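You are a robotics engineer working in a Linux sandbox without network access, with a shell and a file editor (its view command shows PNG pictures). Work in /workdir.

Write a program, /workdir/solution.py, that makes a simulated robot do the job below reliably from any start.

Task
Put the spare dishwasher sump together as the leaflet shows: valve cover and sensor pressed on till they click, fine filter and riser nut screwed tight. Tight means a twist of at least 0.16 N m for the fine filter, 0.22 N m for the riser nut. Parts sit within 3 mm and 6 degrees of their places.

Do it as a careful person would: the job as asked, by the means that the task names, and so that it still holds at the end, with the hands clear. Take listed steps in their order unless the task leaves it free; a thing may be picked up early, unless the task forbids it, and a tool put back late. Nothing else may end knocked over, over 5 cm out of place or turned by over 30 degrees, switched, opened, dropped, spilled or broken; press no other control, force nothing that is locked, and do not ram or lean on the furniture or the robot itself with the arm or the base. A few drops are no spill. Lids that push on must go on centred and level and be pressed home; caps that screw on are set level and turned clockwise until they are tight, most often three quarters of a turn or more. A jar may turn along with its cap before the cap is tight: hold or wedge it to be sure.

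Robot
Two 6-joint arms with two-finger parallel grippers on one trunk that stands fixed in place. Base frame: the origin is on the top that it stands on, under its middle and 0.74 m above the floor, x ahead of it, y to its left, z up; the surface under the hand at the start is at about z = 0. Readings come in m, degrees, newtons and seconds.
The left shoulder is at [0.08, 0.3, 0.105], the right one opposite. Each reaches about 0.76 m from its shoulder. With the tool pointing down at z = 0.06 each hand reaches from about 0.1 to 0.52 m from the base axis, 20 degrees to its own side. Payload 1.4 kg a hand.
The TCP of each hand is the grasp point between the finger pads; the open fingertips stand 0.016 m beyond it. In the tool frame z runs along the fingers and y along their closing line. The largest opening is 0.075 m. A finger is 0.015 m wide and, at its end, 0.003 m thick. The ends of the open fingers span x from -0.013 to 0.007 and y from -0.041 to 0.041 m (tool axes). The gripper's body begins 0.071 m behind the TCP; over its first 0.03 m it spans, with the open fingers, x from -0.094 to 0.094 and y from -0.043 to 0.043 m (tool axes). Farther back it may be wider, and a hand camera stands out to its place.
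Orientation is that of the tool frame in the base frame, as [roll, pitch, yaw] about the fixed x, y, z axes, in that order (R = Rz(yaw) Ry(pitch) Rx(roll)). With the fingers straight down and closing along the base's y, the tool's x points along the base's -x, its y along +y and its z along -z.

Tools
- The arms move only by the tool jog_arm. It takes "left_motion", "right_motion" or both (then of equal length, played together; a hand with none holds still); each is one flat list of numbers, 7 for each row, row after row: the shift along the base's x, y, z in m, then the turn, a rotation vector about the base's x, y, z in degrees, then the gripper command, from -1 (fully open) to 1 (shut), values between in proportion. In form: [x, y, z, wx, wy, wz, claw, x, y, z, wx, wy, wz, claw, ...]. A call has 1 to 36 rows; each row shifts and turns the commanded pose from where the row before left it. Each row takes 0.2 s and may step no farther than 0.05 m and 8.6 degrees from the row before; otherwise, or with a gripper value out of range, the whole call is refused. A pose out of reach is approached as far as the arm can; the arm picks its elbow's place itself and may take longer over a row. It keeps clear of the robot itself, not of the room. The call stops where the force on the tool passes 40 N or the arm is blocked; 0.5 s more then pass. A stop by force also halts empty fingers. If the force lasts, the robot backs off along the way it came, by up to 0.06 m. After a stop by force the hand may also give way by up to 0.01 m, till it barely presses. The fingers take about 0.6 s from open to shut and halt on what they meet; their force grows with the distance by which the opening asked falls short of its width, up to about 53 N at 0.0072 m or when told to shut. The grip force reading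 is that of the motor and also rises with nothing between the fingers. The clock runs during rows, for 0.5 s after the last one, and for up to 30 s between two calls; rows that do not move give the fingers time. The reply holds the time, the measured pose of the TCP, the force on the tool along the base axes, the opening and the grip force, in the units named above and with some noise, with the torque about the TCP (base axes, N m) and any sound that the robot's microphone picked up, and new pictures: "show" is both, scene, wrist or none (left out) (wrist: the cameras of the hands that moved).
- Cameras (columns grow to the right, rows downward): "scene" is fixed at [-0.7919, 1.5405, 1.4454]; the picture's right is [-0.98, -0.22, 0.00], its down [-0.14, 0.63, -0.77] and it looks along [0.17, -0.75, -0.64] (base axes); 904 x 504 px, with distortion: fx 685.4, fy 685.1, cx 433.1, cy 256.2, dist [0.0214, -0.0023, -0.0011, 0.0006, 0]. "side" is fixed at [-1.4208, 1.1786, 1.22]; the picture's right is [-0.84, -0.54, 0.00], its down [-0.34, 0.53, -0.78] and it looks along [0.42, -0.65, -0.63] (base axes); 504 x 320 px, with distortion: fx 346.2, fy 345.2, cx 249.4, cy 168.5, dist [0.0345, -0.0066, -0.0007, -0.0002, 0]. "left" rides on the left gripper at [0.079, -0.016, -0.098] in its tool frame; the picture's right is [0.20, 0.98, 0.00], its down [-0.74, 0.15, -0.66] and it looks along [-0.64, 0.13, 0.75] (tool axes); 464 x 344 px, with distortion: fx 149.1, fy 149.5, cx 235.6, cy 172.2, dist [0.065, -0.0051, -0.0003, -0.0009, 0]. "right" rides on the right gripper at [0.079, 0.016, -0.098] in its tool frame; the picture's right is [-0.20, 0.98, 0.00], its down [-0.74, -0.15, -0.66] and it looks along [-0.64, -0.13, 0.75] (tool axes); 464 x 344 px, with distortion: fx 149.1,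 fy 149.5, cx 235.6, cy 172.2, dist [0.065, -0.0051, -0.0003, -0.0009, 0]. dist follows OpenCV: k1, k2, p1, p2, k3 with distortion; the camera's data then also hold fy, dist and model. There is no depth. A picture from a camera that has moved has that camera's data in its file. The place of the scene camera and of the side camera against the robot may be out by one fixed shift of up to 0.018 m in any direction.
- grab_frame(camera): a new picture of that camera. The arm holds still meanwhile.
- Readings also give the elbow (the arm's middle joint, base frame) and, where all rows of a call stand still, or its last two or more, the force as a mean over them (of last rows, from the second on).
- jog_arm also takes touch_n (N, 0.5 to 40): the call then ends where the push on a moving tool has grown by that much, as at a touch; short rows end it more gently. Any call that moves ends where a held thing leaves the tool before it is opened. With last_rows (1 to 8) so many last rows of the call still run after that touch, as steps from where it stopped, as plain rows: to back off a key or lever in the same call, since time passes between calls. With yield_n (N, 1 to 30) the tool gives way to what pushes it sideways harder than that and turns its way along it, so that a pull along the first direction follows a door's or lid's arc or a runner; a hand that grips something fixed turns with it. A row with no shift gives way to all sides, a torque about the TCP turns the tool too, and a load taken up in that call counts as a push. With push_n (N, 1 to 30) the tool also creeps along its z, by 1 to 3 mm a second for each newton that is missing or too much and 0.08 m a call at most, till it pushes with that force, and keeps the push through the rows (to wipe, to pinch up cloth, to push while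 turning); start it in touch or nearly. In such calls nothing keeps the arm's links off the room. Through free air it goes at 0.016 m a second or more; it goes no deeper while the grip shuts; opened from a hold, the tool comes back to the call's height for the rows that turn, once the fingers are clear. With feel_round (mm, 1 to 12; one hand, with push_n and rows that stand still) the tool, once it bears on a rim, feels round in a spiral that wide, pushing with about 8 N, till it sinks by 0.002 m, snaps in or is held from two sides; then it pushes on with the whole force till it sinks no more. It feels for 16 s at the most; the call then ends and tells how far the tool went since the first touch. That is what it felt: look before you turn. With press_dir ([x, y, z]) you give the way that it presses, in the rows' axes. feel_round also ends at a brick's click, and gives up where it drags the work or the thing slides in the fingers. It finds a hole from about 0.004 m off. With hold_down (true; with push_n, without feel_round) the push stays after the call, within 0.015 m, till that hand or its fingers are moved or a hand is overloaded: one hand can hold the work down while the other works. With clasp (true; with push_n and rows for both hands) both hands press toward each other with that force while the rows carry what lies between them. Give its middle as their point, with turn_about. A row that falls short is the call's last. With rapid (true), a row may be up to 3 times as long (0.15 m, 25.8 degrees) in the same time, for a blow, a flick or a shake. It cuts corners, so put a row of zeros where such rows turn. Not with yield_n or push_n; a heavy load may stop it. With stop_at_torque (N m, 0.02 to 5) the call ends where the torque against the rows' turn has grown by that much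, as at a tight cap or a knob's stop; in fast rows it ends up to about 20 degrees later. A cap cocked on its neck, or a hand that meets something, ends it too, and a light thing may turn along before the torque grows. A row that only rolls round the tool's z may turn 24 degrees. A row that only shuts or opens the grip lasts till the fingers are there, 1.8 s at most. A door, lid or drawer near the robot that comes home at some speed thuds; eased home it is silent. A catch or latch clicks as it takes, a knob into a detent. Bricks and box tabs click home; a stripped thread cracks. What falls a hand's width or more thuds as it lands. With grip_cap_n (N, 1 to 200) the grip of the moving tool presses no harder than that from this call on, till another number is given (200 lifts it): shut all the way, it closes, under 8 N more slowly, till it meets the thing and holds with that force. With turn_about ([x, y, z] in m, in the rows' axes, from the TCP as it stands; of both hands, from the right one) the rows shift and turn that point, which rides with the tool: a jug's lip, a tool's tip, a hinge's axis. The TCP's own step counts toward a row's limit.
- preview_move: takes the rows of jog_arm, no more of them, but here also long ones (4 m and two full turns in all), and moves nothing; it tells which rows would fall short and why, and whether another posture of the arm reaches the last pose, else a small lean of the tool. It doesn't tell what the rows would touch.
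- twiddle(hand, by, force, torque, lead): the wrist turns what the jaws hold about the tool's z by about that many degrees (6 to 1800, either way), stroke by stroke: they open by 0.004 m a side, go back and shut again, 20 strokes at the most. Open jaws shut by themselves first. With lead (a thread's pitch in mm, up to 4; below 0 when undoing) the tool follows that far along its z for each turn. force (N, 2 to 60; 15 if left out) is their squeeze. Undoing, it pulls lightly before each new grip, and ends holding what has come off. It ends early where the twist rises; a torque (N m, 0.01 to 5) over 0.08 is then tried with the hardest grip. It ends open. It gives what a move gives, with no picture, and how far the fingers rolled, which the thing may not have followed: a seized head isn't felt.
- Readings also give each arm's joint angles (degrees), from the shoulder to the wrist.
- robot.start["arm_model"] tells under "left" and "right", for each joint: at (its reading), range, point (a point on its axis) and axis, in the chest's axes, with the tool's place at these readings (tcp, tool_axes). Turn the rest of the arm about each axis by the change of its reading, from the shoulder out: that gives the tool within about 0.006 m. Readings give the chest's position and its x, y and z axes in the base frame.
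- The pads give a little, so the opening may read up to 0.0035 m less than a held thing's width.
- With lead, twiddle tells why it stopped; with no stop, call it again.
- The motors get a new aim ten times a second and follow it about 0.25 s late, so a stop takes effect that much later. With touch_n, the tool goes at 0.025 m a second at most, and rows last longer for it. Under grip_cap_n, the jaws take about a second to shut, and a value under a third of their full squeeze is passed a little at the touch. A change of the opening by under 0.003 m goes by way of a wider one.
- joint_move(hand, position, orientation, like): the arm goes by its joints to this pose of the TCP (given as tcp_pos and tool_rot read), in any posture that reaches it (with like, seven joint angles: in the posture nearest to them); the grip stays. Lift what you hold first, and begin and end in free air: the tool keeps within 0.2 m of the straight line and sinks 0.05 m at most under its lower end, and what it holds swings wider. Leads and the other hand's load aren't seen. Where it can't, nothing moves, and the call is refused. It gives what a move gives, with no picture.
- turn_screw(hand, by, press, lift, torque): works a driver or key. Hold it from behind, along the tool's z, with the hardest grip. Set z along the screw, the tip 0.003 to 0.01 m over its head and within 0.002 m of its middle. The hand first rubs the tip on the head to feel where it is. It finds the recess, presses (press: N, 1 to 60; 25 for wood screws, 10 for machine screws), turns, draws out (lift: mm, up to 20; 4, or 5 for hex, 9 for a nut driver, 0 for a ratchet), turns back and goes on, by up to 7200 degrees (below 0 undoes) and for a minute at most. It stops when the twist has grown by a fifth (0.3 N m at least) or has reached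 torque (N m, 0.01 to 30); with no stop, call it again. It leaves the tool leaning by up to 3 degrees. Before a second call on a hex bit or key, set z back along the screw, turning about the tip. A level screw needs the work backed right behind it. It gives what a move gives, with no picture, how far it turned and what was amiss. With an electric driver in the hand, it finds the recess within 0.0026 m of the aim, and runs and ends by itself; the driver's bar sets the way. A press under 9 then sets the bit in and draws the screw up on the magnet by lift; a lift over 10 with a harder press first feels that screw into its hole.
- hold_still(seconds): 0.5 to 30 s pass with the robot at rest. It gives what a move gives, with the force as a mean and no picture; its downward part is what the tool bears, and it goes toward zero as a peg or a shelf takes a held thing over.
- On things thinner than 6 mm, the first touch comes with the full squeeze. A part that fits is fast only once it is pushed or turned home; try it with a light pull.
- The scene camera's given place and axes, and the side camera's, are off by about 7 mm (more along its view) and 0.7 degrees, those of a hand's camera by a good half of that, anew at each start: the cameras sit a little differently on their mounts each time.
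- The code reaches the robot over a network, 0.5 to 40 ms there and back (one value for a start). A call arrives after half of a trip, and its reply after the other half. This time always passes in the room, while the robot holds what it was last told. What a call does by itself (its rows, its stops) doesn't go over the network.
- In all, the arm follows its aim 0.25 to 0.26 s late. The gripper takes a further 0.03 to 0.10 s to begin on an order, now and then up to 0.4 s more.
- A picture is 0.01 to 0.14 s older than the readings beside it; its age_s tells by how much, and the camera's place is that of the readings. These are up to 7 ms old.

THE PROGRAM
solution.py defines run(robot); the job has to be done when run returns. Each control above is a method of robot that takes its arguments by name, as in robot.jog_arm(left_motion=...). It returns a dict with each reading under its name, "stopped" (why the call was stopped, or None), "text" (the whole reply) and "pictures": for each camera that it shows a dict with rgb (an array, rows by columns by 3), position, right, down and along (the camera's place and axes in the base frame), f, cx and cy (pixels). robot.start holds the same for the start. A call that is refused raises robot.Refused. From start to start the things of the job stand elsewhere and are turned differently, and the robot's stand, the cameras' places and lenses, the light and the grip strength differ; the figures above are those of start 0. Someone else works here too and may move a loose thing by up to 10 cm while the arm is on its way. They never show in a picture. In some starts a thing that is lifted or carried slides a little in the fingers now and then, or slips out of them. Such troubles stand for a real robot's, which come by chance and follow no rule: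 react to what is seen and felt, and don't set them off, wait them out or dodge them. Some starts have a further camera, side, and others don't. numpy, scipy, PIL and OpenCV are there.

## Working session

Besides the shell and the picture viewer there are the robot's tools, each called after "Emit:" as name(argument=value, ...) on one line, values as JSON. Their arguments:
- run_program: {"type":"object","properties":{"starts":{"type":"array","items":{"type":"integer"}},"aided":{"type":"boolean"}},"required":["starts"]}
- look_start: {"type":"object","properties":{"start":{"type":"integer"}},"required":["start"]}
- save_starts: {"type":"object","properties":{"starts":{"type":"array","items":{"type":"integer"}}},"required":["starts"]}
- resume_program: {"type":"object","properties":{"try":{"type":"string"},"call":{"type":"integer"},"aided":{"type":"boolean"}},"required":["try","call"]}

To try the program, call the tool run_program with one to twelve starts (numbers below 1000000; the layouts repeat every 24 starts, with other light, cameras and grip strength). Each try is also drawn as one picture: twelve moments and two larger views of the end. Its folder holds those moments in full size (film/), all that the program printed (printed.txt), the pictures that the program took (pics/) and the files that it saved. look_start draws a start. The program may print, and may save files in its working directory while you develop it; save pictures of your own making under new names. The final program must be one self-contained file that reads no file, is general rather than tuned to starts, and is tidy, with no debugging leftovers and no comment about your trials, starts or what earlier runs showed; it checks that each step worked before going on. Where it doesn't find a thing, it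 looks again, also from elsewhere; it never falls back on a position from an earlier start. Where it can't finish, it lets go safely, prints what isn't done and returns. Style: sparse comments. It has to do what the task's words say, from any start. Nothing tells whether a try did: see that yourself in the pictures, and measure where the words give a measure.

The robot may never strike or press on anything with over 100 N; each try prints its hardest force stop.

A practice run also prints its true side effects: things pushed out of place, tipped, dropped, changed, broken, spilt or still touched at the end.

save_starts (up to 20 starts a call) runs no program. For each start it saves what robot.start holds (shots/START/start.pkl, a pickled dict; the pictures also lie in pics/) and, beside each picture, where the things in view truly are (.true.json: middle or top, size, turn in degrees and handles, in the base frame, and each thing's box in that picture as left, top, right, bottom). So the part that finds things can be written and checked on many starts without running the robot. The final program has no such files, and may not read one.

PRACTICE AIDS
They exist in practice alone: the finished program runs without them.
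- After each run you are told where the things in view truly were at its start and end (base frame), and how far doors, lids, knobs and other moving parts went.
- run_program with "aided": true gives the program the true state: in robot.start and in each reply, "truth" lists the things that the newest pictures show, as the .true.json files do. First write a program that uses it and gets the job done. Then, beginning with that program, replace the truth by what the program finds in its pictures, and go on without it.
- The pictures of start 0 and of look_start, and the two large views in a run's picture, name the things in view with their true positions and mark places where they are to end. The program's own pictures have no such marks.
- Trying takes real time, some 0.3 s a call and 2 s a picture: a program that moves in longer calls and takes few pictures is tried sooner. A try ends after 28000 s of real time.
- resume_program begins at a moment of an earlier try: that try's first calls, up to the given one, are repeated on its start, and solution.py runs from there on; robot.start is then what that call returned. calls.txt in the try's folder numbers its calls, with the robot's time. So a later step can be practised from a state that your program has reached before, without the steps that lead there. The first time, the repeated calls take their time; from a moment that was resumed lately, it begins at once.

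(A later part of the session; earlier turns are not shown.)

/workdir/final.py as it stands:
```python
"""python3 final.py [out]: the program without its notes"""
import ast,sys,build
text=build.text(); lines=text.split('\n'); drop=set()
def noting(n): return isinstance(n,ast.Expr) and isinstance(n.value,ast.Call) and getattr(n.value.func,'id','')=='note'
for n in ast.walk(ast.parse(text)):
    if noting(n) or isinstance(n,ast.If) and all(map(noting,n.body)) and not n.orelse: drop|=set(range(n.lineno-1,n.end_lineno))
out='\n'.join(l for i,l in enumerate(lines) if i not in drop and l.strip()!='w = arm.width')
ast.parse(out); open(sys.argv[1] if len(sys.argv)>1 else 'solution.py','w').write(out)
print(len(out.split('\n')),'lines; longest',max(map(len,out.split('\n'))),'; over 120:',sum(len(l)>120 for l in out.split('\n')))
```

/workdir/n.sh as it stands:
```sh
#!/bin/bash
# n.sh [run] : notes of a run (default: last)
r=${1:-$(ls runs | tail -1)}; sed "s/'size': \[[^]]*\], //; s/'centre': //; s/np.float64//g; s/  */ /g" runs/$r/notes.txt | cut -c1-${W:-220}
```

Emit:
run_program(starts=[256,260,244,254,249,241,253,280], aided=true)

```text
start 256: the program ran to its end; ended at 864 s after 503 calls; force stops 0; side effects: none; picture: runs/044_start256/film.png
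truly, at the start (base frame, m): spare sump unit middle [0.352, 0.191, 0.041], turned -90.0 degrees; valve ball middle [0.221, 0.088, 0.008], turned -79.0 degrees; riser seal middle [0.259, 0.426, 0.016], turned -90.0 degrees; sieve plate middle [0.367, 0.426, 0.026], turned -90.0 degrees; coarse strainer middle [0.305, -0.192, 0.025], turned -73.0 degrees; valve cover middle [0.47, -0.048, 0.008], turned 141.0 degrees; water sensor middle [0.251, -0.122, 0.012], turned -88.0 degrees; fine filter middle [0.333, -0.104, 0.038], turned 34.0 degrees; riser nut middle [0.131, 0.046, 0.009], turned -41.0 degrees; red tea towel middle [0.386, -0.288, 0.021], its own corners [[0.26, -0.292, 0.001], [0.351, -0.338, 0.001], [0.525, -0.237, 0.001], [0.416, -0.334, 0.023]], 19% lying open; blue parts tray middle [0.337, 0.426, 0.008], turned -90.0 degrees; beige parts tray middle [0.339, -0.062, 0.007], turned -90.0 degrees; sump leaflet middle [0.621, 0.191, 0.133], turned -90.0 degrees; green glass cloth middle [0.339, 0.682, 0.022], its own corners [[0.393, 0.734, 0.007], [0.354, 0.636, 0.001], [0.402, 0.653, 0.032], [0.273, 0.808, 0.001]], 25% lying open; drain pump motor middle [0.396, 0.191, -0.271], turned -90.0 degrees; spares tray middle [0.396, 0.351, -0.306], turned -90.0 degrees
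truly, at the end (base frame, m): spare sump unit middle [0.351, 0.191, 0.041], turned -90.0 degrees; sieve plate middle [0.334, 0.19, 0.072], turned -90.0 degrees; coarse strainer middle [0.334, 0.233, 0.077], turned -90.0 degrees; fine filter middle [0.334, 0.233, 0.048], turned 116.0 degrees; riser nut middle [0.354, 0.143, 0.073], turned 70.0 degrees; blue parts tray middle [0.336, 0.426, 0.008], turned -90.0 degrees; red tea towel middle [0.386, -0.288, 0.021], its own corners [[0.26, -0.292, 0.001], [0.351, -0.338, 0.001], [0.525, -0.237, 0.001], [0.416, -0.334, 0.023]], 19% lying open; green glass cloth middle [0.339, 0.682, 0.022], its own corners [[0.393, 0.734, 0.007], [0.354, 0.636, 0.001], [0.402, 0.653, 0.032], [0.273, 0.808, 0.001]], 25% lying open; beige parts tray middle [0.339, -0.062, 0.007], turned -90.0 degrees
The sump is assembled.

start 260: the program ran to its end; ended at 715 s after 386 calls; force stops 0; side effects: none; picture: runs/044_start260/film.png
truly, at the start (base frame, m): spare sump unit middle [0.32, 0.166, 0.041], turned -83.0 degrees; valve ball middle [0.264, -0.23, 0.008], turned 137.0 degrees; riser seal middle [0.198, 0.388, 0.016], turned -83.0 degrees; sieve plate middle [0.305, 0.401, 0.026], turned -83.0 degrees; coarse strainer middle [0.437, -0.197, 0.025], turned -169.0 degrees; valve cover middle [0.076, 0.062, 0.008], turned -45.0 degrees; water sensor middle [0.292, -0.149, 0.012], turned 0.0 degrees; fine filter middle [0.371, -0.078, 0.038], turned 132.0 degrees; riser nut middle [0.131, -0.061, 0.009], turned 147.0 degrees; red tea towel middle [0.35, -0.323, 0.021], its own corners [[0.225, -0.327, 0.001], [0.316, -0.373, 0.001], [0.49, -0.273, 0.001], [0.38, -0.37, 0.023]], 19% lying open;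 blue parts tray middle [0.275, 0.397, 0.008], turned -83.0 degrees; beige parts tray middle [0.301, -0.079, 0.007], turned -90.0 degrees; sump leaflet middle [0.586, 0.156, 0.133], turned -90.0 degrees; green glass cloth middle [0.303, 0.647, 0.022], its own corners [[0.358, 0.699, 0.007], [0.318, 0.6, 0.001], [0.367, 0.617, 0.032], [0.238, 0.773, 0.001]], 25% lying open
truly, at the end (base frame, m): spare sump unit middle [0.32, 0.167, 0.041], turned -83.0 degrees; riser seal middle [0.328, 0.119, 0.057], turned -171.0 degrees; sieve plate middle [0.302, 0.164, 0.072], turned -83.0 degrees; coarse strainer middle [0.297, 0.206, 0.077], turned 98.0 degrees; valve cover middle [0.276, 0.149, 0.051], turned 16.0 degrees; fine filter middle [0.297, 0.206, 0.048], turned -54.0 degrees; riser nut middle [0.328, 0.119, 0.073], turned -159.0 degrees; blue parts tray middle [0.275, 0.398, 0.008], turned -83.0 degrees; red tea towel middle [0.35, -0.323, 0.021], its own corners [[0.225, -0.327, 0.001], [0.316, -0.373, 0.001], [0.49, -0.273, 0.001], [0.38, -0.37, 0.023]], 19% lying open; green glass cloth middle [0.303, 0.647, 0.022], its own corners [[0.358, 0.699, 0.007], [0.318, 0.6, 0.001], [0.367, 0.617, 0.032], [0.238, 0.773, 0.001]], 25% lying open; beige parts tray middle [0.301, -0.079, 0.007], turned -90.0 degrees
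The sump is assembled.

start 244: the program ran to its end; ended at 972 s after 518 calls; force stops 0; side effects: none; picture: runs/044_start244/film.png
truly, at the start (base frame, m): spare sump unit middle [0.287, 0.192, 0.041], turned -87.0 degrees; riser seal middle [0.194, 0.434, 0.016], turned -82.0 degrees; sieve plate middle [0.383, 0.496, 0.024], turned -140.0 degrees; coarse strainer middle [0.397, -0.183, 0.025], turned -150.0 degrees; valve cover middle [0.108, 0.0, 0.008], turned -134.0 degrees; fine filter middle [0.273, -0.096, 0.038], turned -131.0 degrees; riser nut middle [0.404, -0.045, 0.009], turned 154.0 degrees; red tea towel middle [0.315, -0.288, 0.021], its own corners [[0.189, -0.292, 0.001], [0.281, -0.338, 0.001], [0.454, -0.237, 0.001], [0.345, -0.334, 0.023]], 19% lying open; sump leaflet middle [0.55, 0.191, 0.133], turned -90.0 degrees; blue parts tray middle [0.271, 0.446, 0.008], turned -82.0 degrees; beige parts tray middle [0.266, -0.044, 0.007], turned -90.0 degrees; green glass cloth middle [0.268, 0.682, 0.022], its own corners [[0.322, 0.734, 0.007], [0.283, 0.636, 0.001], [0.331, 0.653, 0.032], [0.203, 0.808, 0.001]], 25% lying open; spares tray middle [0.325, 0.351, -0.306], turned -90.0 degrees; beige narrow tray middle [0.275, -0.149, -0.305], turned -90.0 degrees; spray disc middle [0.205, -0.149, -0.302], turned -90.0 degrees
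truly, at the end (base frame, m): spare sump unit middle [0.287, 0.192, 0.041], turned -87.0 degrees; riser seal middle [0.292, 0.143, 0.057], turned 158.0 degrees; sieve plate middle [0.27, 0.19, 0.072], turned -86.0 degrees; coarse strainer middle [0.268, 0.233, 0.077], turned -87.0 degrees; fine filter middle [0.267, 0.232, 0.048], turned -107.0 degrees; riser nut middle [0.292, 0.144, 0.073], turned 34.0 degrees; red tea towel middle [0.315, -0.288, 0.021], its own corners [[0.189, -0.292, 0.001], [0.281, -0.338, 0.001], [0.454, -0.237, 0.001], [0.345, -0.334, 0.023]], 19% lying open; blue parts tray middle [0.271, 0.446, 0.008], turned -82.0 degrees; green glass cloth middle [0.268, 0.682, 0.022], its own corners [[0.322, 0.734, 0.007], [0.283, 0.636, 0.001], [0.331, 0.653, 0.032], [0.203, 0.808, 0.001]], 25% lying open; beige parts tray middle [0.266, -0.041, 0.007], turned -91.0 degrees; sump leaflet middle [0.55, 0.191, 0.133], turned -90.0 degrees
The sump is assembled.

start 254: the program ran to its end; ended at 972 s after 564 calls; force stops 0; side effects: none; picture: runs/044_start254/film.png
truly, at the start (base frame, m): spare sump unit middle [0.323, 0.159, 0.041], turned -95.0 degrees; valve ball middle [0.421, -0.111, 0.008], turned 7.0 degrees; riser seal middle [0.2, 0.375, 0.016], turned -78.0 degrees; sieve plate middle [0.363, 0.466, 0.025], turned -151.0 degrees; coarse strainer middle [0.109, 0.006, 0.025], turned -92.0 degrees; valve cover middle [0.436, -0.206, 0.008], turned 169.0 degrees; water sensor middle [0.442, -0.032, 0.008], turned 88.0 degrees; fine filter middle [0.165, -0.106, 0.034], turned -57.0 degrees; riser nut middle [0.305, -0.251, 0.009], turned -63.0 degrees; red tea towel middle [0.35, -0.323, 0.021],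 its own corners [[0.224, -0.327, 0.001], [0.316, -0.373, 0.001], [0.482, -0.266, 0.001], [0.378, -0.37, 0.025]], 19% lying open; blue parts tray middle [0.277, 0.392, 0.008], turned -78.0 degrees; beige parts tray middle [0.301, -0.079, 0.007], turned -90.0 degrees; sump leaflet middle [0.604, 0.172, 0.133], turned -93.0 degrees; green glass cloth middle [0.303, 0.647, 0.022], its own corners [[0.358, 0.699, 0.007], [0.318, 0.6, 0.001], [0.367, 0.617, 0.032], [0.238, 0.773, 0.001]], 25% lying open
truly, at the end (base frame, m): spare sump unit middle [0.323, 0.159, 0.041], turned -96.0 degrees; riser seal middle [0.32, 0.111, 0.057], turned -177.0 degrees; sieve plate middle [0.305, 0.16, 0.072], turned -96.0 degrees; coarse strainer middle [0.31, 0.203, 0.077], turned 83.0 degrees; valve cover middle [0.277, 0.152, 0.051], turned -170.0 degrees; fine filter middle [0.31, 0.203, 0.048], turned 167.0 degrees; riser nut middle [0.321, 0.111, 0.073], turned -49.0 degrees; blue parts tray middle [0.277, 0.392, 0.008], turned -78.0 degrees; red tea towel middle [0.35, -0.323, 0.021], its own corners [[0.224, -0.327, 0.001], [0.316, -0.373, 0.001], [0.482, -0.266, 0.001], [0.378, -0.37, 0.025]], 19% lying open; green glass cloth middle [0.303, 0.647, 0.022], its own corners [[0.358, 0.699, 0.007], [0.318, 0.6, 0.001], [0.367, 0.617, 0.032], [0.238, 0.773, 0.001]], 25% lying open; beige parts tray middle [0.301, -0.079, 0.007], turned -90.0 degrees
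valve cover: it does not go in
The sump is assembled.

start 249: the program ran to its end; ended at 772 s after 431 calls; force stops 0; side effects: none; picture: runs/044_start249/film.png
truly, at the start (base frame, m): spare sump unit middle [0.352, 0.191, 0.041], turned -90.0 degrees; riser seal middle [0.259, 0.426, 0.016], turned -90.0 degrees; sieve plate middle [0.305, 0.5, 0.026], turned -40.0 degrees; coarse strainer middle [0.344, -0.097, 0.029], turned 139.0 degrees; valve cover middle [0.382, -0.024, 0.012], turned 175.0 degrees; water sensor middle [0.182, -0.042, 0.01], turned 100.0 degrees; fine filter middle [0.338, -0.228, 0.034], turned -94.0 degrees; riser nut middle [0.165, -0.126, 0.009], turned 30.0 degrees; red tea towel middle [0.387, -0.291, 0.023], its own corners [[0.265, -0.292, 0.001], [0.341, -0.338, 0.001], [0.504, -0.224, 0.001], [0.426, -0.343, 0.012]], 18% lying open; blue parts tray middle [0.337, 0.426, 0.008], turned -90.0 degrees; beige parts tray middle [0.337, -0.044, 0.007], turned -90.0 degrees; sump leaflet middle [0.621, 0.191, 0.133], turned -90.0 degrees; green glass cloth middle [0.339, 0.682, 0.022], its own corners [[0.393, 0.734, 0.007], [0.354, 0.636, 0.001], [0.402, 0.653, 0.032], [0.273, 0.808, 0.001]], 25% lying open
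truly, at the end (base frame, m): spare sump unit middle [0.352, 0.191, 0.041], turned -90.0 degrees; riser seal middle [0.354, 0.142, 0.057], turned 113.0 degrees; sieve plate middle [0.333, 0.19, 0.072], turned -90.0 degrees; coarse strainer middle [0.334, 0.232, 0.077], turned -91.0 degrees; valve cover middle [0.306, 0.179, 0.051], turned 97.0 degrees; fine filter middle [0.334, 0.233, 0.048], turned 137.0 degrees; riser nut middle [0.354, 0.143, 0.073], turned -125.0 degrees; blue parts tray middle [0.337, 0.426, 0.008], turned -90.0 degrees; red tea towel middle [0.387, -0.291, 0.023], its own corners [[0.265, -0.292, 0.001], [0.341, -0.338, 0.001], [0.504, -0.224, 0.001], [0.426, -0.343, 0.012]], 18% lying open; green glass cloth middle [0.339, 0.682, 0.022], its own corners [[0.393, 0.734, 0.007], [0.354, 0.636, 0.001], [0.402, 0.653, 0.032], [0.273, 0.808, 0.001]], 25% lying open; beige parts tray middle [0.337, -0.044, 0.007], turned -90.0 degrees
The sump is assembled.

start 241: the program ran to its end; ended at 706 s after 395 calls; force stops 0; side effects: none; picture: runs/044_start241/film.png
truly, at the start (base frame, m): spare sump unit middle [0.262, 0.201, 0.041], turned -87.0 degrees; valve ball middle [0.178, -0.099, 0.012], turned -173.0 degrees; riser seal middle [0.159, 0.431, 0.016], turned -87.0 degrees; sieve plate middle [0.266, 0.436, 0.026], turned -87.0 degrees; coarse strainer middle [0.095, 0.103, 0.025], turned -132.0 degrees; valve cover middle [0.074, -0.159, 0.008], turned -21.0 degrees; water sensor middle [0.105, -0.101, 0.01], turned 176.0 degrees; fine filter middle [0.403, -0.168, 0.034], turned -110.0 degrees; riser nut middle [0.216, -0.067, 0.013], turned -144.0 degrees; red tea towel middle [0.315, -0.288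, 0.021], its own corners [[0.189, -0.292, 0.001], [0.281, -0.338, 0.001], [0.454, -0.237, 0.001], [0.345, -0.334, 0.023]], 19% lying open; sump leaflet middle [0.55, 0.191, 0.133], turned -90.0 degrees; beige parts tray middle [0.266, -0.044, 0.007], turned -90.0 degrees; blue parts tray middle [0.236, 0.435, 0.008], turned -87.0 degrees; green glass cloth middle [0.268, 0.682, 0.022], its own corners [[0.322, 0.734, 0.007], [0.283, 0.636, 0.001], [0.331, 0.653, 0.032], [0.203, 0.808, 0.001]], 25% lying open
truly, at the end (base frame, m): spare sump unit middle [0.262, 0.201, 0.041], turned -88.0 degrees; riser seal middle [0.266, 0.153, 0.057], turned 164.0 degrees; sieve plate middle [0.244, 0.2, 0.072], turned -88.0 degrees; coarse strainer middle [0.242, 0.242, 0.077], turned 92.0 degrees; valve cover middle [0.217, 0.187, 0.051], turned 73.0 degrees; fine filter middle [0.242, 0.242, 0.048], turned 36.0 degrees; riser nut middle [0.266, 0.153, 0.073], turned -164.0 degrees; red tea towel middle [0.315, -0.288, 0.021], its own corners [[0.189, -0.292, 0.001], [0.281, -0.338, 0.001], [0.454, -0.237, 0.001], [0.345, -0.334, 0.023]], 19% lying open; blue parts tray middle [0.237, 0.435, 0.008], turned -88.0 degrees; beige parts tray middle [0.266, -0.044, 0.007], turned -90.0 degrees; green glass cloth middle [0.268, 0.682, 0.022], its own corners [[0.322, 0.734, 0.007], [0.283, 0.636, 0.001], [0.331, 0.653, 0.032], [0.203, 0.808, 0.001]], 25% lying open; sump leaflet middle [0.55, 0.191, 0.133], turned -90.0 degrees
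The sump is assembled.

start 253: the program ran to its end; ended at 741 s after 420 calls; force stops 0; side effects: none; picture: runs/044_start253/film.png
truly, at the start (base frame, m): spare sump unit middle [0.315, 0.167, 0.041], turned -87.0 degrees; riser seal middle [0.21, 0.397, 0.016], turned -87.0 degrees; sieve plate middle [0.318, 0.402, 0.026], turned -87.0 degrees; coarse strainer middle [0.344, -0.231, 0.025], turned 144.0 degrees; valve cover middle [0.067, 0.168, 0.008], turned -67.0 degrees; water sensor middle [0.255, -0.06, 0.014], turned -115.0 degrees; fine filter middle [0.363, -0.027, 0.038], turned -90.0 degrees; riser nut middle [0.434, -0.08, 0.009], turned -116.0 degrees; red tea towel middle [0.351, -0.324, 0.021], its own corners [[0.224, -0.328, 0.001], [0.316, -0.373, 0.001], [0.481, -0.265, 0.001], [0.381, -0.372, 0.021]], 19% lying open; blue parts tray middle [0.288, 0.4, 0.008], turned -87.0 degrees; beige parts tray middle [0.301, -0.079, 0.007], turned -90.0 degrees; sump leaflet middle [0.586, 0.156, 0.133], turned -90.0 degrees; green glass cloth middle [0.303, 0.647, 0.022], its own corners [[0.358, 0.699, 0.007], [0.318, 0.6, 0.001], [0.367, 0.617, 0.032], [0.238, 0.773, 0.001]], 25% lying open; beige narrow tray middle [0.311, -0.184, -0.305], turned -90.0 degrees
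truly, at the end (base frame, m): spare sump unit middle [0.315, 0.167, 0.041], turned -87.0 degrees; riser seal middle [0.319, 0.119, 0.057], turned 165.0 degrees; sieve plate middle [0.296, 0.165, 0.072], turned -87.0 degrees; coarse strainer middle [0.295, 0.208, 0.077], turned 92.0 degrees; valve cover middle [0.269, 0.153, 0.051], turned -26.0 degrees; fine filter middle [0.295, 0.208, 0.048], turned -74.0 degrees; riser nut middle [0.319, 0.119, 0.073], turned 23.0 degrees; blue parts tray middle [0.288, 0.4, 0.008], turned -87.0 degrees; red tea towel middle [0.351, -0.324, 0.021], its own corners [[0.224, -0.328, 0.001], [0.316, -0.373, 0.001], [0.481, -0.265, 0.001], [0.381, -0.372, 0.021]], 19% lying open; green glass cloth middle [0.303, 0.647, 0.022], its own corners [[0.358, 0.699, 0.007], [0.318, 0.6, 0.001], [0.367, 0.617, 0.032], [0.238, 0.773, 0.001]], 25% lying open; beige parts tray middle [0.299, -0.08, 0.007], turned -90.0 degrees; sump leaflet middle [0.586, 0.156, 0.133], turned -90.0 degrees
The sump is assembled.

start 280: the program ran to its end; ended at 910 s after 492 calls; force stops 0; side effects: none; picture: runs/044_start280/film.png
truly, at the start (base frame, m): spare sump unit middle [0.352, 0.191, 0.041], turned -90.0 degrees; valve ball middle [0.221, 0.088, 0.008], turned -79.0 degrees; riser seal middle [0.259, 0.426, 0.016], turned -90.0 degrees; sieve plate middle [0.367, 0.426, 0.026], turned -90.0 degrees; coarse strainer middle [0.305, -0.192, 0.025], turned -73.0 degrees; valve cover middle [0.47, -0.048, 0.008], turned 141.0 degrees; water sensor middle [0.251, -0.122, 0.012], turned -88.0 degrees; fine filter middle [0.333, -0.104, 0.038], turned 34.0 degrees; riser nut middle [0.131, 0.046, 0.009], turned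 -41.0 degrees; red tea towel middle [0.386, -0.288, 0.021], its own corners [[0.26, -0.292, 0.001], [0.351, -0.338, 0.001], [0.525, -0.237, 0.001], [0.416, -0.334, 0.023]], 19% lying open; blue parts tray middle [0.337, 0.426, 0.008], turned -90.0 degrees; beige parts tray middle [0.339, -0.062, 0.007], turned -90.0 degrees; sump leaflet middle [0.621, 0.191, 0.133], turned -90.0 degrees; green glass cloth middle [0.339, 0.682, 0.022], its own corners [[0.393, 0.734, 0.007], [0.354, 0.636, 0.001], [0.402, 0.653, 0.032], [0.273, 0.808, 0.001]], 25% lying open
truly, at the end (base frame, m): spare sump unit middle [0.351, 0.191, 0.041], turned -90.0 degrees; riser seal middle [0.353, 0.143, 0.057], turned 143.0 degrees; sieve plate middle [0.333, 0.191, 0.072], turned -90.0 degrees; coarse strainer middle [0.334, 0.234, 0.077], turned -91.0 degrees; valve cover middle [0.306, 0.179, 0.051], turned 167.0 degrees; fine filter middle [0.334, 0.233, 0.048], turned 101.0 degrees; riser nut middle [0.354, 0.143, 0.073], turned -137.0 degrees; blue parts tray middle [0.336, 0.426, 0.008], turned -90.0 degrees; red tea towel middle [0.386, -0.288, 0.021], its own corners [[0.26, -0.292, 0.001], [0.351, -0.338, 0.001], [0.525, -0.237, 0.001], [0.416, -0.334, 0.023]], 19% lying open; green glass cloth middle [0.339, 0.682, 0.022], its own corners [[0.393, 0.734, 0.007], [0.354, 0.636, 0.001], [0.402, 0.653, 0.032], [0.273, 0.808, 0.001]], 25% lying open; beige parts tray middle [0.339, -0.062, 0.007], turned -90.0 degrees
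The sump is assembled.
```

```bash
cd /workdir; for r in 044_start254 042_start225 042_start230; do echo == $r; n=$(W=150 ./n.sh $r | grep -an "does not go in" | head -1 | cut -d: -f1); W=170 ./n.sh $r | sed -n "$((n-56)),$((n-36))p;$((n-3)),$((n+22))p"; done
```

```text
== 044_start254
238 peck [ 1.7 -0.2 1.6 0.6 -0.7 3.1] [0.9 0.1 1.8]
239 more [ 1.3 -0.6 1.9 0.7 -0.7 1.3] [0.5 0.8 5. ]
240 peck [-0.6 0.9 1.6 3.7 5. -4.2] [0.1 0.3 1.3]
241 more [-0.6 0.5 1.9 3.7 4.9 -4.2] [-0.1 -0.2 2.7]
242 peck [-0.2 -1.5 1. -3.9 -3.1 -1.8] [ 0.1 -0.7 0.2]
243 more [-0.2 -1.5 2. -3.9 -3.1 -1.8] [ 0.9 -1.8 4.7]
244 peck [ 0.8 -0.4 1.8 -3.2 -0.5 -1.9] [-1.6 0.2 0.5]
245 more [ 1.1 -0. 2. -1.7 0.2 -0.3] [ 0.9 -0.4 4.4]
246 peck [-0.8 0.1 1.3 -1.7 0.2 -2. ] [0.1 0.7 0. ]
247 more [-1. 0.6 1.9 -2.5 1.7 -0.3] [ 1. -0.4 3.3]
248 peck [-0.8 -0.4 0.7 -2.5 1.7 -2. ] [-0.9 -0.2 0.4]
249 peck [-0.2 1. 1.4 2.1 -0. 4.7] [-0.9 0.7 0.4]
250 more [-0.4 0.8 1.6 4.4 3. 4.6] [1.4 0.6 3.9]
251 peck [-0.8 -0.2 1.7 2.2 -0.1 1.2] [-1.1 0.6 -0.6]
252 more [-0.7 0.2 2. 2.9 2.2 2.9] [0.6 0. 3.2]
253 peck [ 2.1 -0.2 1.1 1.5 -2.1 -0.4] [-1.1 0.1 0.1]
254 more [ 1.4 -0.1 1.9 2.2 0.2 -0.5] [ 1.2 -0.6 4. ]
255 peck [-1.7 1.4 1.7 2.2 0.1 -0.5] [-0.2 0.3 1.7]
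256 more [-1.8 1.4 1.9 3.7 0.9 -0.6] [1.4 0.3 4. ]
257 peck [ 0.6 -1.4 0.9 -2.4 1.6 -2. ] [0.7 0.4 0.3]
258 more [ 0.5 -1.3 1.9 -2.4 1.7 -2. ] [ 0.7 -0.5 4.5]
291 peck [ 0.3 0.8 0.1 4.5 3.4 -4.2] [-0.3 -0.5 1.2]
292 peck [-2.4 -0.2 0.6 -1.7 -0.1 -0.3] [ 1.5 -0.8 1.5]
293 peck [ 1.7 -0.1 -0.7 -0.2 1. -0.4] [0. 0. 0.4]
293 TROUBLE valve cover it does not go in
293 KEEP
296 inhand 0.97 [ 1. 0.1 -1.1 4.6 -20.9 0.2] 0.0282 (array([-2.1, -3.7, 1.4]), 1)
298 setdown [ 1.3 -0.7 -0.3 -0.5 -1.5 -2.5] valve cover {[0.138, 0.075, 0.009], 'tilt': 2}
306 find_sump 0.71 [-0.5 -0.6 -0.4 1.5 3.2 -0.7]
306 KEEP
308 hover valve cover 1 [-1. -0.3 -0.1 -0.1 0. -0. ]
311 down [ 0.7 1.4 0.3 3. 1.1 -1.5]
313 grip 0.0283 34.6 [ 0.7 -0.6 0.8 -1.9 -1.6 -1.6]
315 inhand 1 [ 0.6 0.5 -0.8 -3.3 -37.1 -0.1] 0.0283 (array([-1.8, -4. , -0.4]), 0)
317 inhand 1 [ -0. -0.1 -0.1 3. -13. 0.1] 0.0283 (array([-0.7, -6.1, -0.5]), 2)
317 sump 0.96 [ 0.6 1. 0.4 -2.5 -0.2 -0.1]
321 peck [-0.8 0.1 1.9 0.3 -0.5 -8.1] [-0.1 -0.1 1.4]
322 more [-0.9 -0.1 4.9 0.9 1.1 -6.3] [-0.2 -0.1 1. ]
325 sump 0.99 [ 0.3 1.4 0.8 -1.3 0.1 2.3]
325 place valve cover 0.93 [ 0.8 0.1 0.9 1.3 2.4 -0. ] {[0.277, 0.151, 0.053], 'tilt': 0} 0.96
325 KEEP
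331 press [ -0. -0.1 -1.6 -9. -13.2 -2.6] [ 1.5 1.8 10.7] snap
333 sump 0.97 [ 0.4 0.7 0.7 -1.3 -0.3 0.4]
333 place valve cover 0.91 [ 0.5 0.6 -0.5 -0.8 0.2 -0. ] {[0.277, 0.151, 0.051], 'tilt': 0} 0.95
333 KEEP
335 hover sieve plate 0.71 [-0.4 1. 0.1 -0.1 0.1 1. ]
338 down [-0.2 -1.8 2.2 -1.2 3.1 -3.9]
== 042_start225
341 down [-1.7 -0.6 -2.1 -5.1 7.8 4. ]
345 grip 0.0524 60.2 [-0.3 -0.3 0.3 1.3 1.2 -0.1]
347 inhand 0.71 [-0.5 -0.8 1.3 10.2 1.8 0.5] 0.0524 (array([ 4.6, -2.3, 1.9]), 0)
349 inhand 0.92 [ 1.4 1.1 -1.7 -10.5 2.7 -0.5] 0.0524 (array([ 4.7, -0.7, -0.1]), 1)
351 setdown [-0.1 1.2 0.1 -1.1 0.4 -2.3] fine filter {[0.145, -0.02, 0.034], 'tilt': 0}
353 KEEP
356 hover fine filter 0.94 [-0. -0. 0. 0.4 -0.7 -0. ]
358 down [ 0.1 0.5 -0. 1.5 -2.8 -0. ]
359 grip 0.0519 59.6 [ 0.3 0.4 0.1 -0.1 -3.4 -0. ]
361 inhand 0.91 [ -0.9 0.9 0.3 -11.2 -6.4 -0.2] 0.0519 (array([ 5.6, -1.6, 0.7]), 1)
363 inhand 0.83 [ 3.8 0.1 -1.5 -1.7 39.9 -0.4] 0.0519 (array([ 5.3, 0.6, -0.9]), 1)
363 sump 0.94 [ 0.2 0.1 0.2 0.3 -0.2 -0.7]
365 peck [-0. 0. -0.2 6.2 8. -2.6] [ 0.9 -0.6 3.9]
366 peck [ 0.5 -0.4 -0. -1.7 0.2 -2.9] [1.4 0. 4. ]
367 peck [ 0.5 0. 0.1 -2.1 -3.2 0.5] [ 1.2 -0.2 4. ]
368 peck [ 0.6 -0.1 -0. -1.7 0.2 2.4] [ 3.1 -0.8 3.3]
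369 peck [ 0.6 0. 0.1 -1.9 -1.5 4.1] [0. 0.3 2.7]
370 peck [-0.1 0.1 -0.2 -2.1 -3.2 4. ] [1.1 0.2 3.4]
371 peck [-0.5 -0.6 -0.1 4.1 4.8 -4.5] [ 1.2 -0.5 2.9]
372 peck [-0.2 1.1 0. 3.5 -0.4 -2.9] [-0.2 -0.5 3.5]
373 peck [-0.1 -0.6 -0.1 3.3 -2.1 -3. ] [ 2.2 -1.3 4.4]
406 peck [ 1.7 0.7 0.2 -6.1 -6.3 -4.9] [ 0.8 -0.3 3.1]
407 peck [-3. -0.4 -0. 0.3 1.7 2.4] [ 0.9 -0.7 3.1]
408 peck [ 2.3 -0.5 -0.6 1.4 -3.5 2.2] [1.3 0.2 4.6]
408 TROUBLE fine filter it does not go in
408 KEEP
411 inhand 0.94 [ -4. -0.7 4.9 10.7 -44.9 0.5] 0.0521 (array([ 3.8, -2.3, 0.7]), 2)
413 setdown [-0.5 -1. -0.1 -2.8 -2.8 -3.4] fine filter {[0.145, 0.057, 0.034], 'tilt': 0}
419 find_sump 0.81 [ 0.3 0.3 0.5 -1.5 -1.3 -1.2]
419 KEEP
421 hover fine filter 0.98 [-0.6 0.3 -0. -0.3 -1.1 -0. ]
427 down [ 1.1 -1.3 -2.3 2.5 1.8 1.1]
429 grip 0.0519 60.1 [0.1 0.1 0.3 4.9 2.1 2.9]
431 inhand 0.92 [-0.4 0.2 0.3 -0.1 -5.7 0.1] 0.0519 (array([ 4.4, -2.1, 0.5]), 0)
433 inhand 0.79 [-0.3 -0.3 0.4 8.3 -1.9 0.1] 0.0519 (array([ 4. , -0.9, 0.6]), 1)
433 sump 0.84 [ 0.4 -0.4 -0.1 0.1 0.7 3.8]
438 peck [-1.3 -0.5 2.8 0. 1.7 -3.2] [-0.1 -0.3 0.8]
439 more [ 0.1 -0.2 5.8 -0.9 -1.6 -1.5] [0.7 0.1 0.2]
441 peck [-0.7 0.2 4.1 -0. 1.7 -1.5] [-0.1 0.2 -0.1]
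445 in [-0.1 0.4 -0.9 4.3 0.6 1.5] [-0.1 0.2 0.5]
448 sump 0.84 [0.2 0.1 0. 0.4 0.7 3.2]
448 place fine filter 0.63 [-0.1 -0.3 3. -5. 3.8 0. ] {[0.334, 0.233, 0.051], 'tilt': 0} 0.96
448 KEEP
452 stroke 0.0524 119 [ 0.6 -0.3 -2. ] [-1.9 -1.6 -1.1] 
457 stroke 0.0521 61 [-0.3 -1.1 -0.5] [ 0.6 -1. 0.6] stopped in row 18 (left hand): the torqu 
465 stroke 0.0524 0 [-0.5 -0.4 0.7] [-0.2 -0.3 -0.3] stopped in row 3 (left hand): the torque 
471 stroke 0.0524 0 [-0.3 0.9 0.1] [-0.2 -0.4 -0.8] stopped in row 3 (left hand): the torque 
== 042_start230
365 stroke 0.0365 2 [ 0.5 0.1 -1. ] [0.4 1.9 1. ] stopped in row 4 (left hand): the torque 
370 stroke 0.0363 1 [ 0.8 0. -0.9] [ 1.7 -0.7 0.9] stopped in row 3 (left hand): the torque 
373 sump 0.79 [ 0.3 1. 0.4 -0.3 0.4 0.4]
373 place riser nut 0.81 [-0.2 -0.3 -0.7 4.8 1.2 0. ] {[0.321, 0.11, 0.073], 'tilt': 0} 0.97
373 KEEP
375 hover fine filter 0.9 [-1.3 -1. -0.1 0.6 -0.4 -0. ]
377 down [ 0.3 1.1 -1.8 1.8 4.6 -0.6]
380 grip 0.0521 59.7 [ 0.2 0.5 1. -0.3 -0.2 4.7]
382 inhand 0.94 [-1. 0.5 0.2 -0.3 -3.1 -0.2] 0.0521 (array([-2.9, -3.1, 0.7]), 0)
384 inhand 0.77 [ 4.1 -1.4 -1.6 20.3 43.9 -0.1] 0.0521 (array([ 0. , -3.2, -0.9]), 0)
384 sump 0.91 [ 0.1 0.5 0.4 0.4 0.2 -0.3]
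387 peck [-0.6 -0.6 0.5 -4.5 8.9 -6. ] [ 2.1 -0.3 4.9]
388 peck [ 1. 0. 0.4 -0.2 -1.9 4.4] [ 0.4 -0.3 5.1]
389 peck [-1.2 0.3 0.4 0.6 7.3 -4.3] [ 1.5 -1.1 4. ]
390 peck [ 0.3 -0.8 0.7 -1.8 -1.4 2.6] [-0.8 -0.1 3.4]
391 peck [ 0.7 -0.7 0.6 -1.8 -1.4 2.6] [ 0.5 -0.4 5.3]
392 peck [-0.7 0.7 0.6 3.7 -1.2 0.8] [ 0.2 -1. 5.3]
393 peck [-0.1 -0. 0.8 1.6 -2.3 -0.9] [0.8 0. 5.7]
394 peck [ 0.6 0.6 0.6 2. -0.5 -0.9] [ 1.3 -0.2 4. ]
395 peck [-0.7 0. 0.5 -0.4 3.8 -0.9] [1.3 0.4 3.7]
396 peck [ 0.7 0.2 0.5 -2.4 -2.7 -0.9] [-0.1 0.3 4.4]
429 peck [1.4 0.8 0.5 1.2 3.4 0.9] [-0.2 1. 2.4]
430 peck [-1.5 0.4 0. -0.7 -3.5 2.6] [1.7 1.2 5.9]
431 peck [ 2.3 -1.5 0.4 1.6 -2.5 0.9] [1. 0.3 4.7]
431 TROUBLE fine filter it does not go in
431 KEEP
434 inhand 0.91 [ -4.2 1.7 1.7 -22.8 -44.7 0.1] 0.0521 (array([-3. , -3.4, 1.4]), 3)
436 setdown [ 0.1 0.1 -0.2 -1.5 -2.3 2.2] fine filter {[0.116, -0.083, 0.034], 'tilt': 0}
443 find_sump 0.79 [ 0. -0.5 0.9 -0.8 -1.8 -0.3]
443 KEEP
446 hover fine filter 0.94 [-1.9 -0.5 -0. 0.6 -0.7 -0. ]
451 down [-0.1 -0.2 -1.1 2.4 2. 1. ]
455 grip 0.0521 58.7 [ 0.4 -0.5 -0.4 -3.4 -2.3 3. ]
457 inhand 0.95 [-0.6 0.5 0.4 0.1 -4. -0.1] 0.0521 (array([-2.6, -2.6, -0.1]), 0)
459 inhand 0.8 [-0.5 -0.3 1. 5.4 3.4 0.2] 0.0521 (array([ 0. , -5.4, 0.9]), 1)
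459 sump 0.85 [ 0.6 0.9 -0.2 -0.4 -0.1 0.6]
463 peck [-0.4 -0.1 3.4 3.5 0.4 -2.7] [-1.3 1. -0.8]
467 peck [-0.4 1. 3.4 3.4 0.3 4.3] [ 0.2 -0.2 -0.1]
471 in [-0.4 -0. 0.4 -4.6 -8.3 -0.6] [ 1. -1.2 -0.3]
474 sump 0.84 [ 0.4 1.2 -0.3 -0.4 0.1 -0.3]
474 place fine filter 0.81 [-0.1 -0.8 1.7 -1.2 2.1 0. ] {[0.309, 0.202, 0.051], 'tilt': 0} 0.96
474 KEEP
479 stroke 0.0526 120 [-0.5 -0.5 -2.6] [-0.4 1.1 -0.4] 
483 stroke 0.0526 0 [0.5 0.1 0.5] [ 0.6 -0.3 0.4] stopped in row 3 (left hand): the torque 
488 stroke 0.0526 38 [ 0.6 0.1 -0.7] [0.4 0.2 1.4] stopped in row 12 (left hand): the torqu 
493 stroke 0.0527 12 [ 0.4 -0.2 -0.6] [0.4 0.1 0.5] stopped in row 5 (left hand): the torque 
497 stroke 0.0521 2 [ 0.4 -0.1 -0.4] [ 0.5 1. -1. ] stopped in row 3 (left hand): the torque 
```

```bash
cd /workdir && python3 final.py && wc solution.py && grep -n "note(\|tru(\|slid(\|open(\|pickle\|truth" solution.py | head; awk 'length>120' solution.py | wc -l; python3 -m pyflakes solution.py 2>&1 | head; cp solution.py v/final_a.py; sed -n 1,125p solution.py
```

```text
1842 lines; longest 120 ; over 120: 0
 1841 11712 92438 solution.py
591:    def open(self):
929:        self.note(start)
931:    def note(self, reply):
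1004:                arm.note(self.reply)
0
python3.13: No module named pyflakes
"""Assembles the spare dishwasher sump with two arms and their hand cameras."""
from collections import namedtuple
from contextlib import suppress
from copy import copy
from functools import cached_property, reduce
from itertools import product

import cv2
import numpy as np
from numpy.linalg import inv, norm
from scipy.sparse import csr_matrix
from scipy.spatial.transform import Rotation

UP = np.array([0.0, 0.0, 1.0])
DOWN = np.diag([-1.0, 1.0, -1.0])
BENCH = (-0.04, -0.72), (0.58, 0.72)
SPHERE = np.array([p / norm(p) for p in product((-1, 0, 1), repeat=3) if any(p)])
rad, deg = np.radians, np.degrees


class Trouble(Exception):
    pass


class NoWay(Trouble):
    pass


def rot(v):
    return cv2.Rodrigues(np.array(v, float))[0]


def rotvec(R):
    return Rotation.from_matrix(R.reshape(-1, 3, 3)).as_rotvec().reshape(R.shape[:-1])


def mended(R):
    return Rotation.from_matrix(R).as_matrix()


def frame(p=(0, 0, 0), R=None):
    T = np.eye(4)
    T[:3, 3] = p
    if R is not None:
        T[:3, :3] = R
    return T


def twist(x):
    return frame(x[:3], rot(x[3:]))


def tipped(degrees):
    return rot([0, rad(degrees), 0])


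def flat(p, yaw=0.0):
    return frame(p, rot(UP * yaw))


def nudged(T, x):
    """T shifted by x[:3] and turned about its own origin by x[3:], both in the outer axes."""
    return frame(T[:3, 3] + x[:3], rot(x[3:]) @ T[:3, :3])


def offset(A, B):
    turn = rotvec(B[..., :3, :3] @ A[..., :3, :3].swapaxes(-1, -2))
    return np.concatenate([B[..., :3, 3] - A[..., :3, 3], turn], -1)


def carry(T, P):
    P = np.asarray(P)
    return P @ T[..., :3, :3].swapaxes(-1, -2) + (T[..., None, :3, 3] if P.ndim > 1 else T[..., :3, 3])


def hand_pose(p, yaw=0.0, pitch=0.0, roll=0.0):
    """Fingers down, the camera looking along yaw; pitch swings the fingers the way it looks."""
    return frame(p, rot(UP * yaw) @ rot([0, -pitch, 0]) @ rot([roll, 0, 0]) @ DOWN)


def backed(hand, distance):
    """The hand's pose moved upward, within the plane of its fingers."""
    across = hand[:3, 1]
    return frame(distance * unit(UP - across[2] * across)) @ hand


def heading(T):
    return np.arctan2(T[1, 0], T[0, 0])


def hand_yaw(T):
    return np.arctan2(-T[..., 0, 1], T[..., 1, 1])


def wrap(a, period=2 * np.pi):
    return (a + period / 2) % period - period / 2


def unit(v):
    return v / np.maximum(norm(v, axis=-1, keepdims=True), 1e-12)


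def cross(a, b):
    return a[..., [1, 2, 0]] * b[..., [2, 0, 1]] - a[..., [2, 0, 1]] * b[..., [1, 2, 0]]


def skew(v):
    return cross(np.eye(3), v[..., None, :])


def blur(image, sigma):
    return cv2.GaussianBlur(image, (0, 0), sigma)


def sample(image, uv, how=cv2.INTER_LINEAR, border=cv2.BORDER_REPLICATE):
    uv = np.asarray(uv, np.float32)
    out = cv2.remap(image, uv.reshape(-1, uv.shape[-2], 2), None, how, borderMode=border)
    return out.reshape(uv.shape[:-1] + image.shape[2:])


class Linkage:
    """An arm's kinematics, and the errors that lie between its readings and its true pose."""

    JOINTS = [0, 1, 3, 4, 5, 6]
    # joint offsets, pose of the foot, sag of three joints, seat of the camera
```

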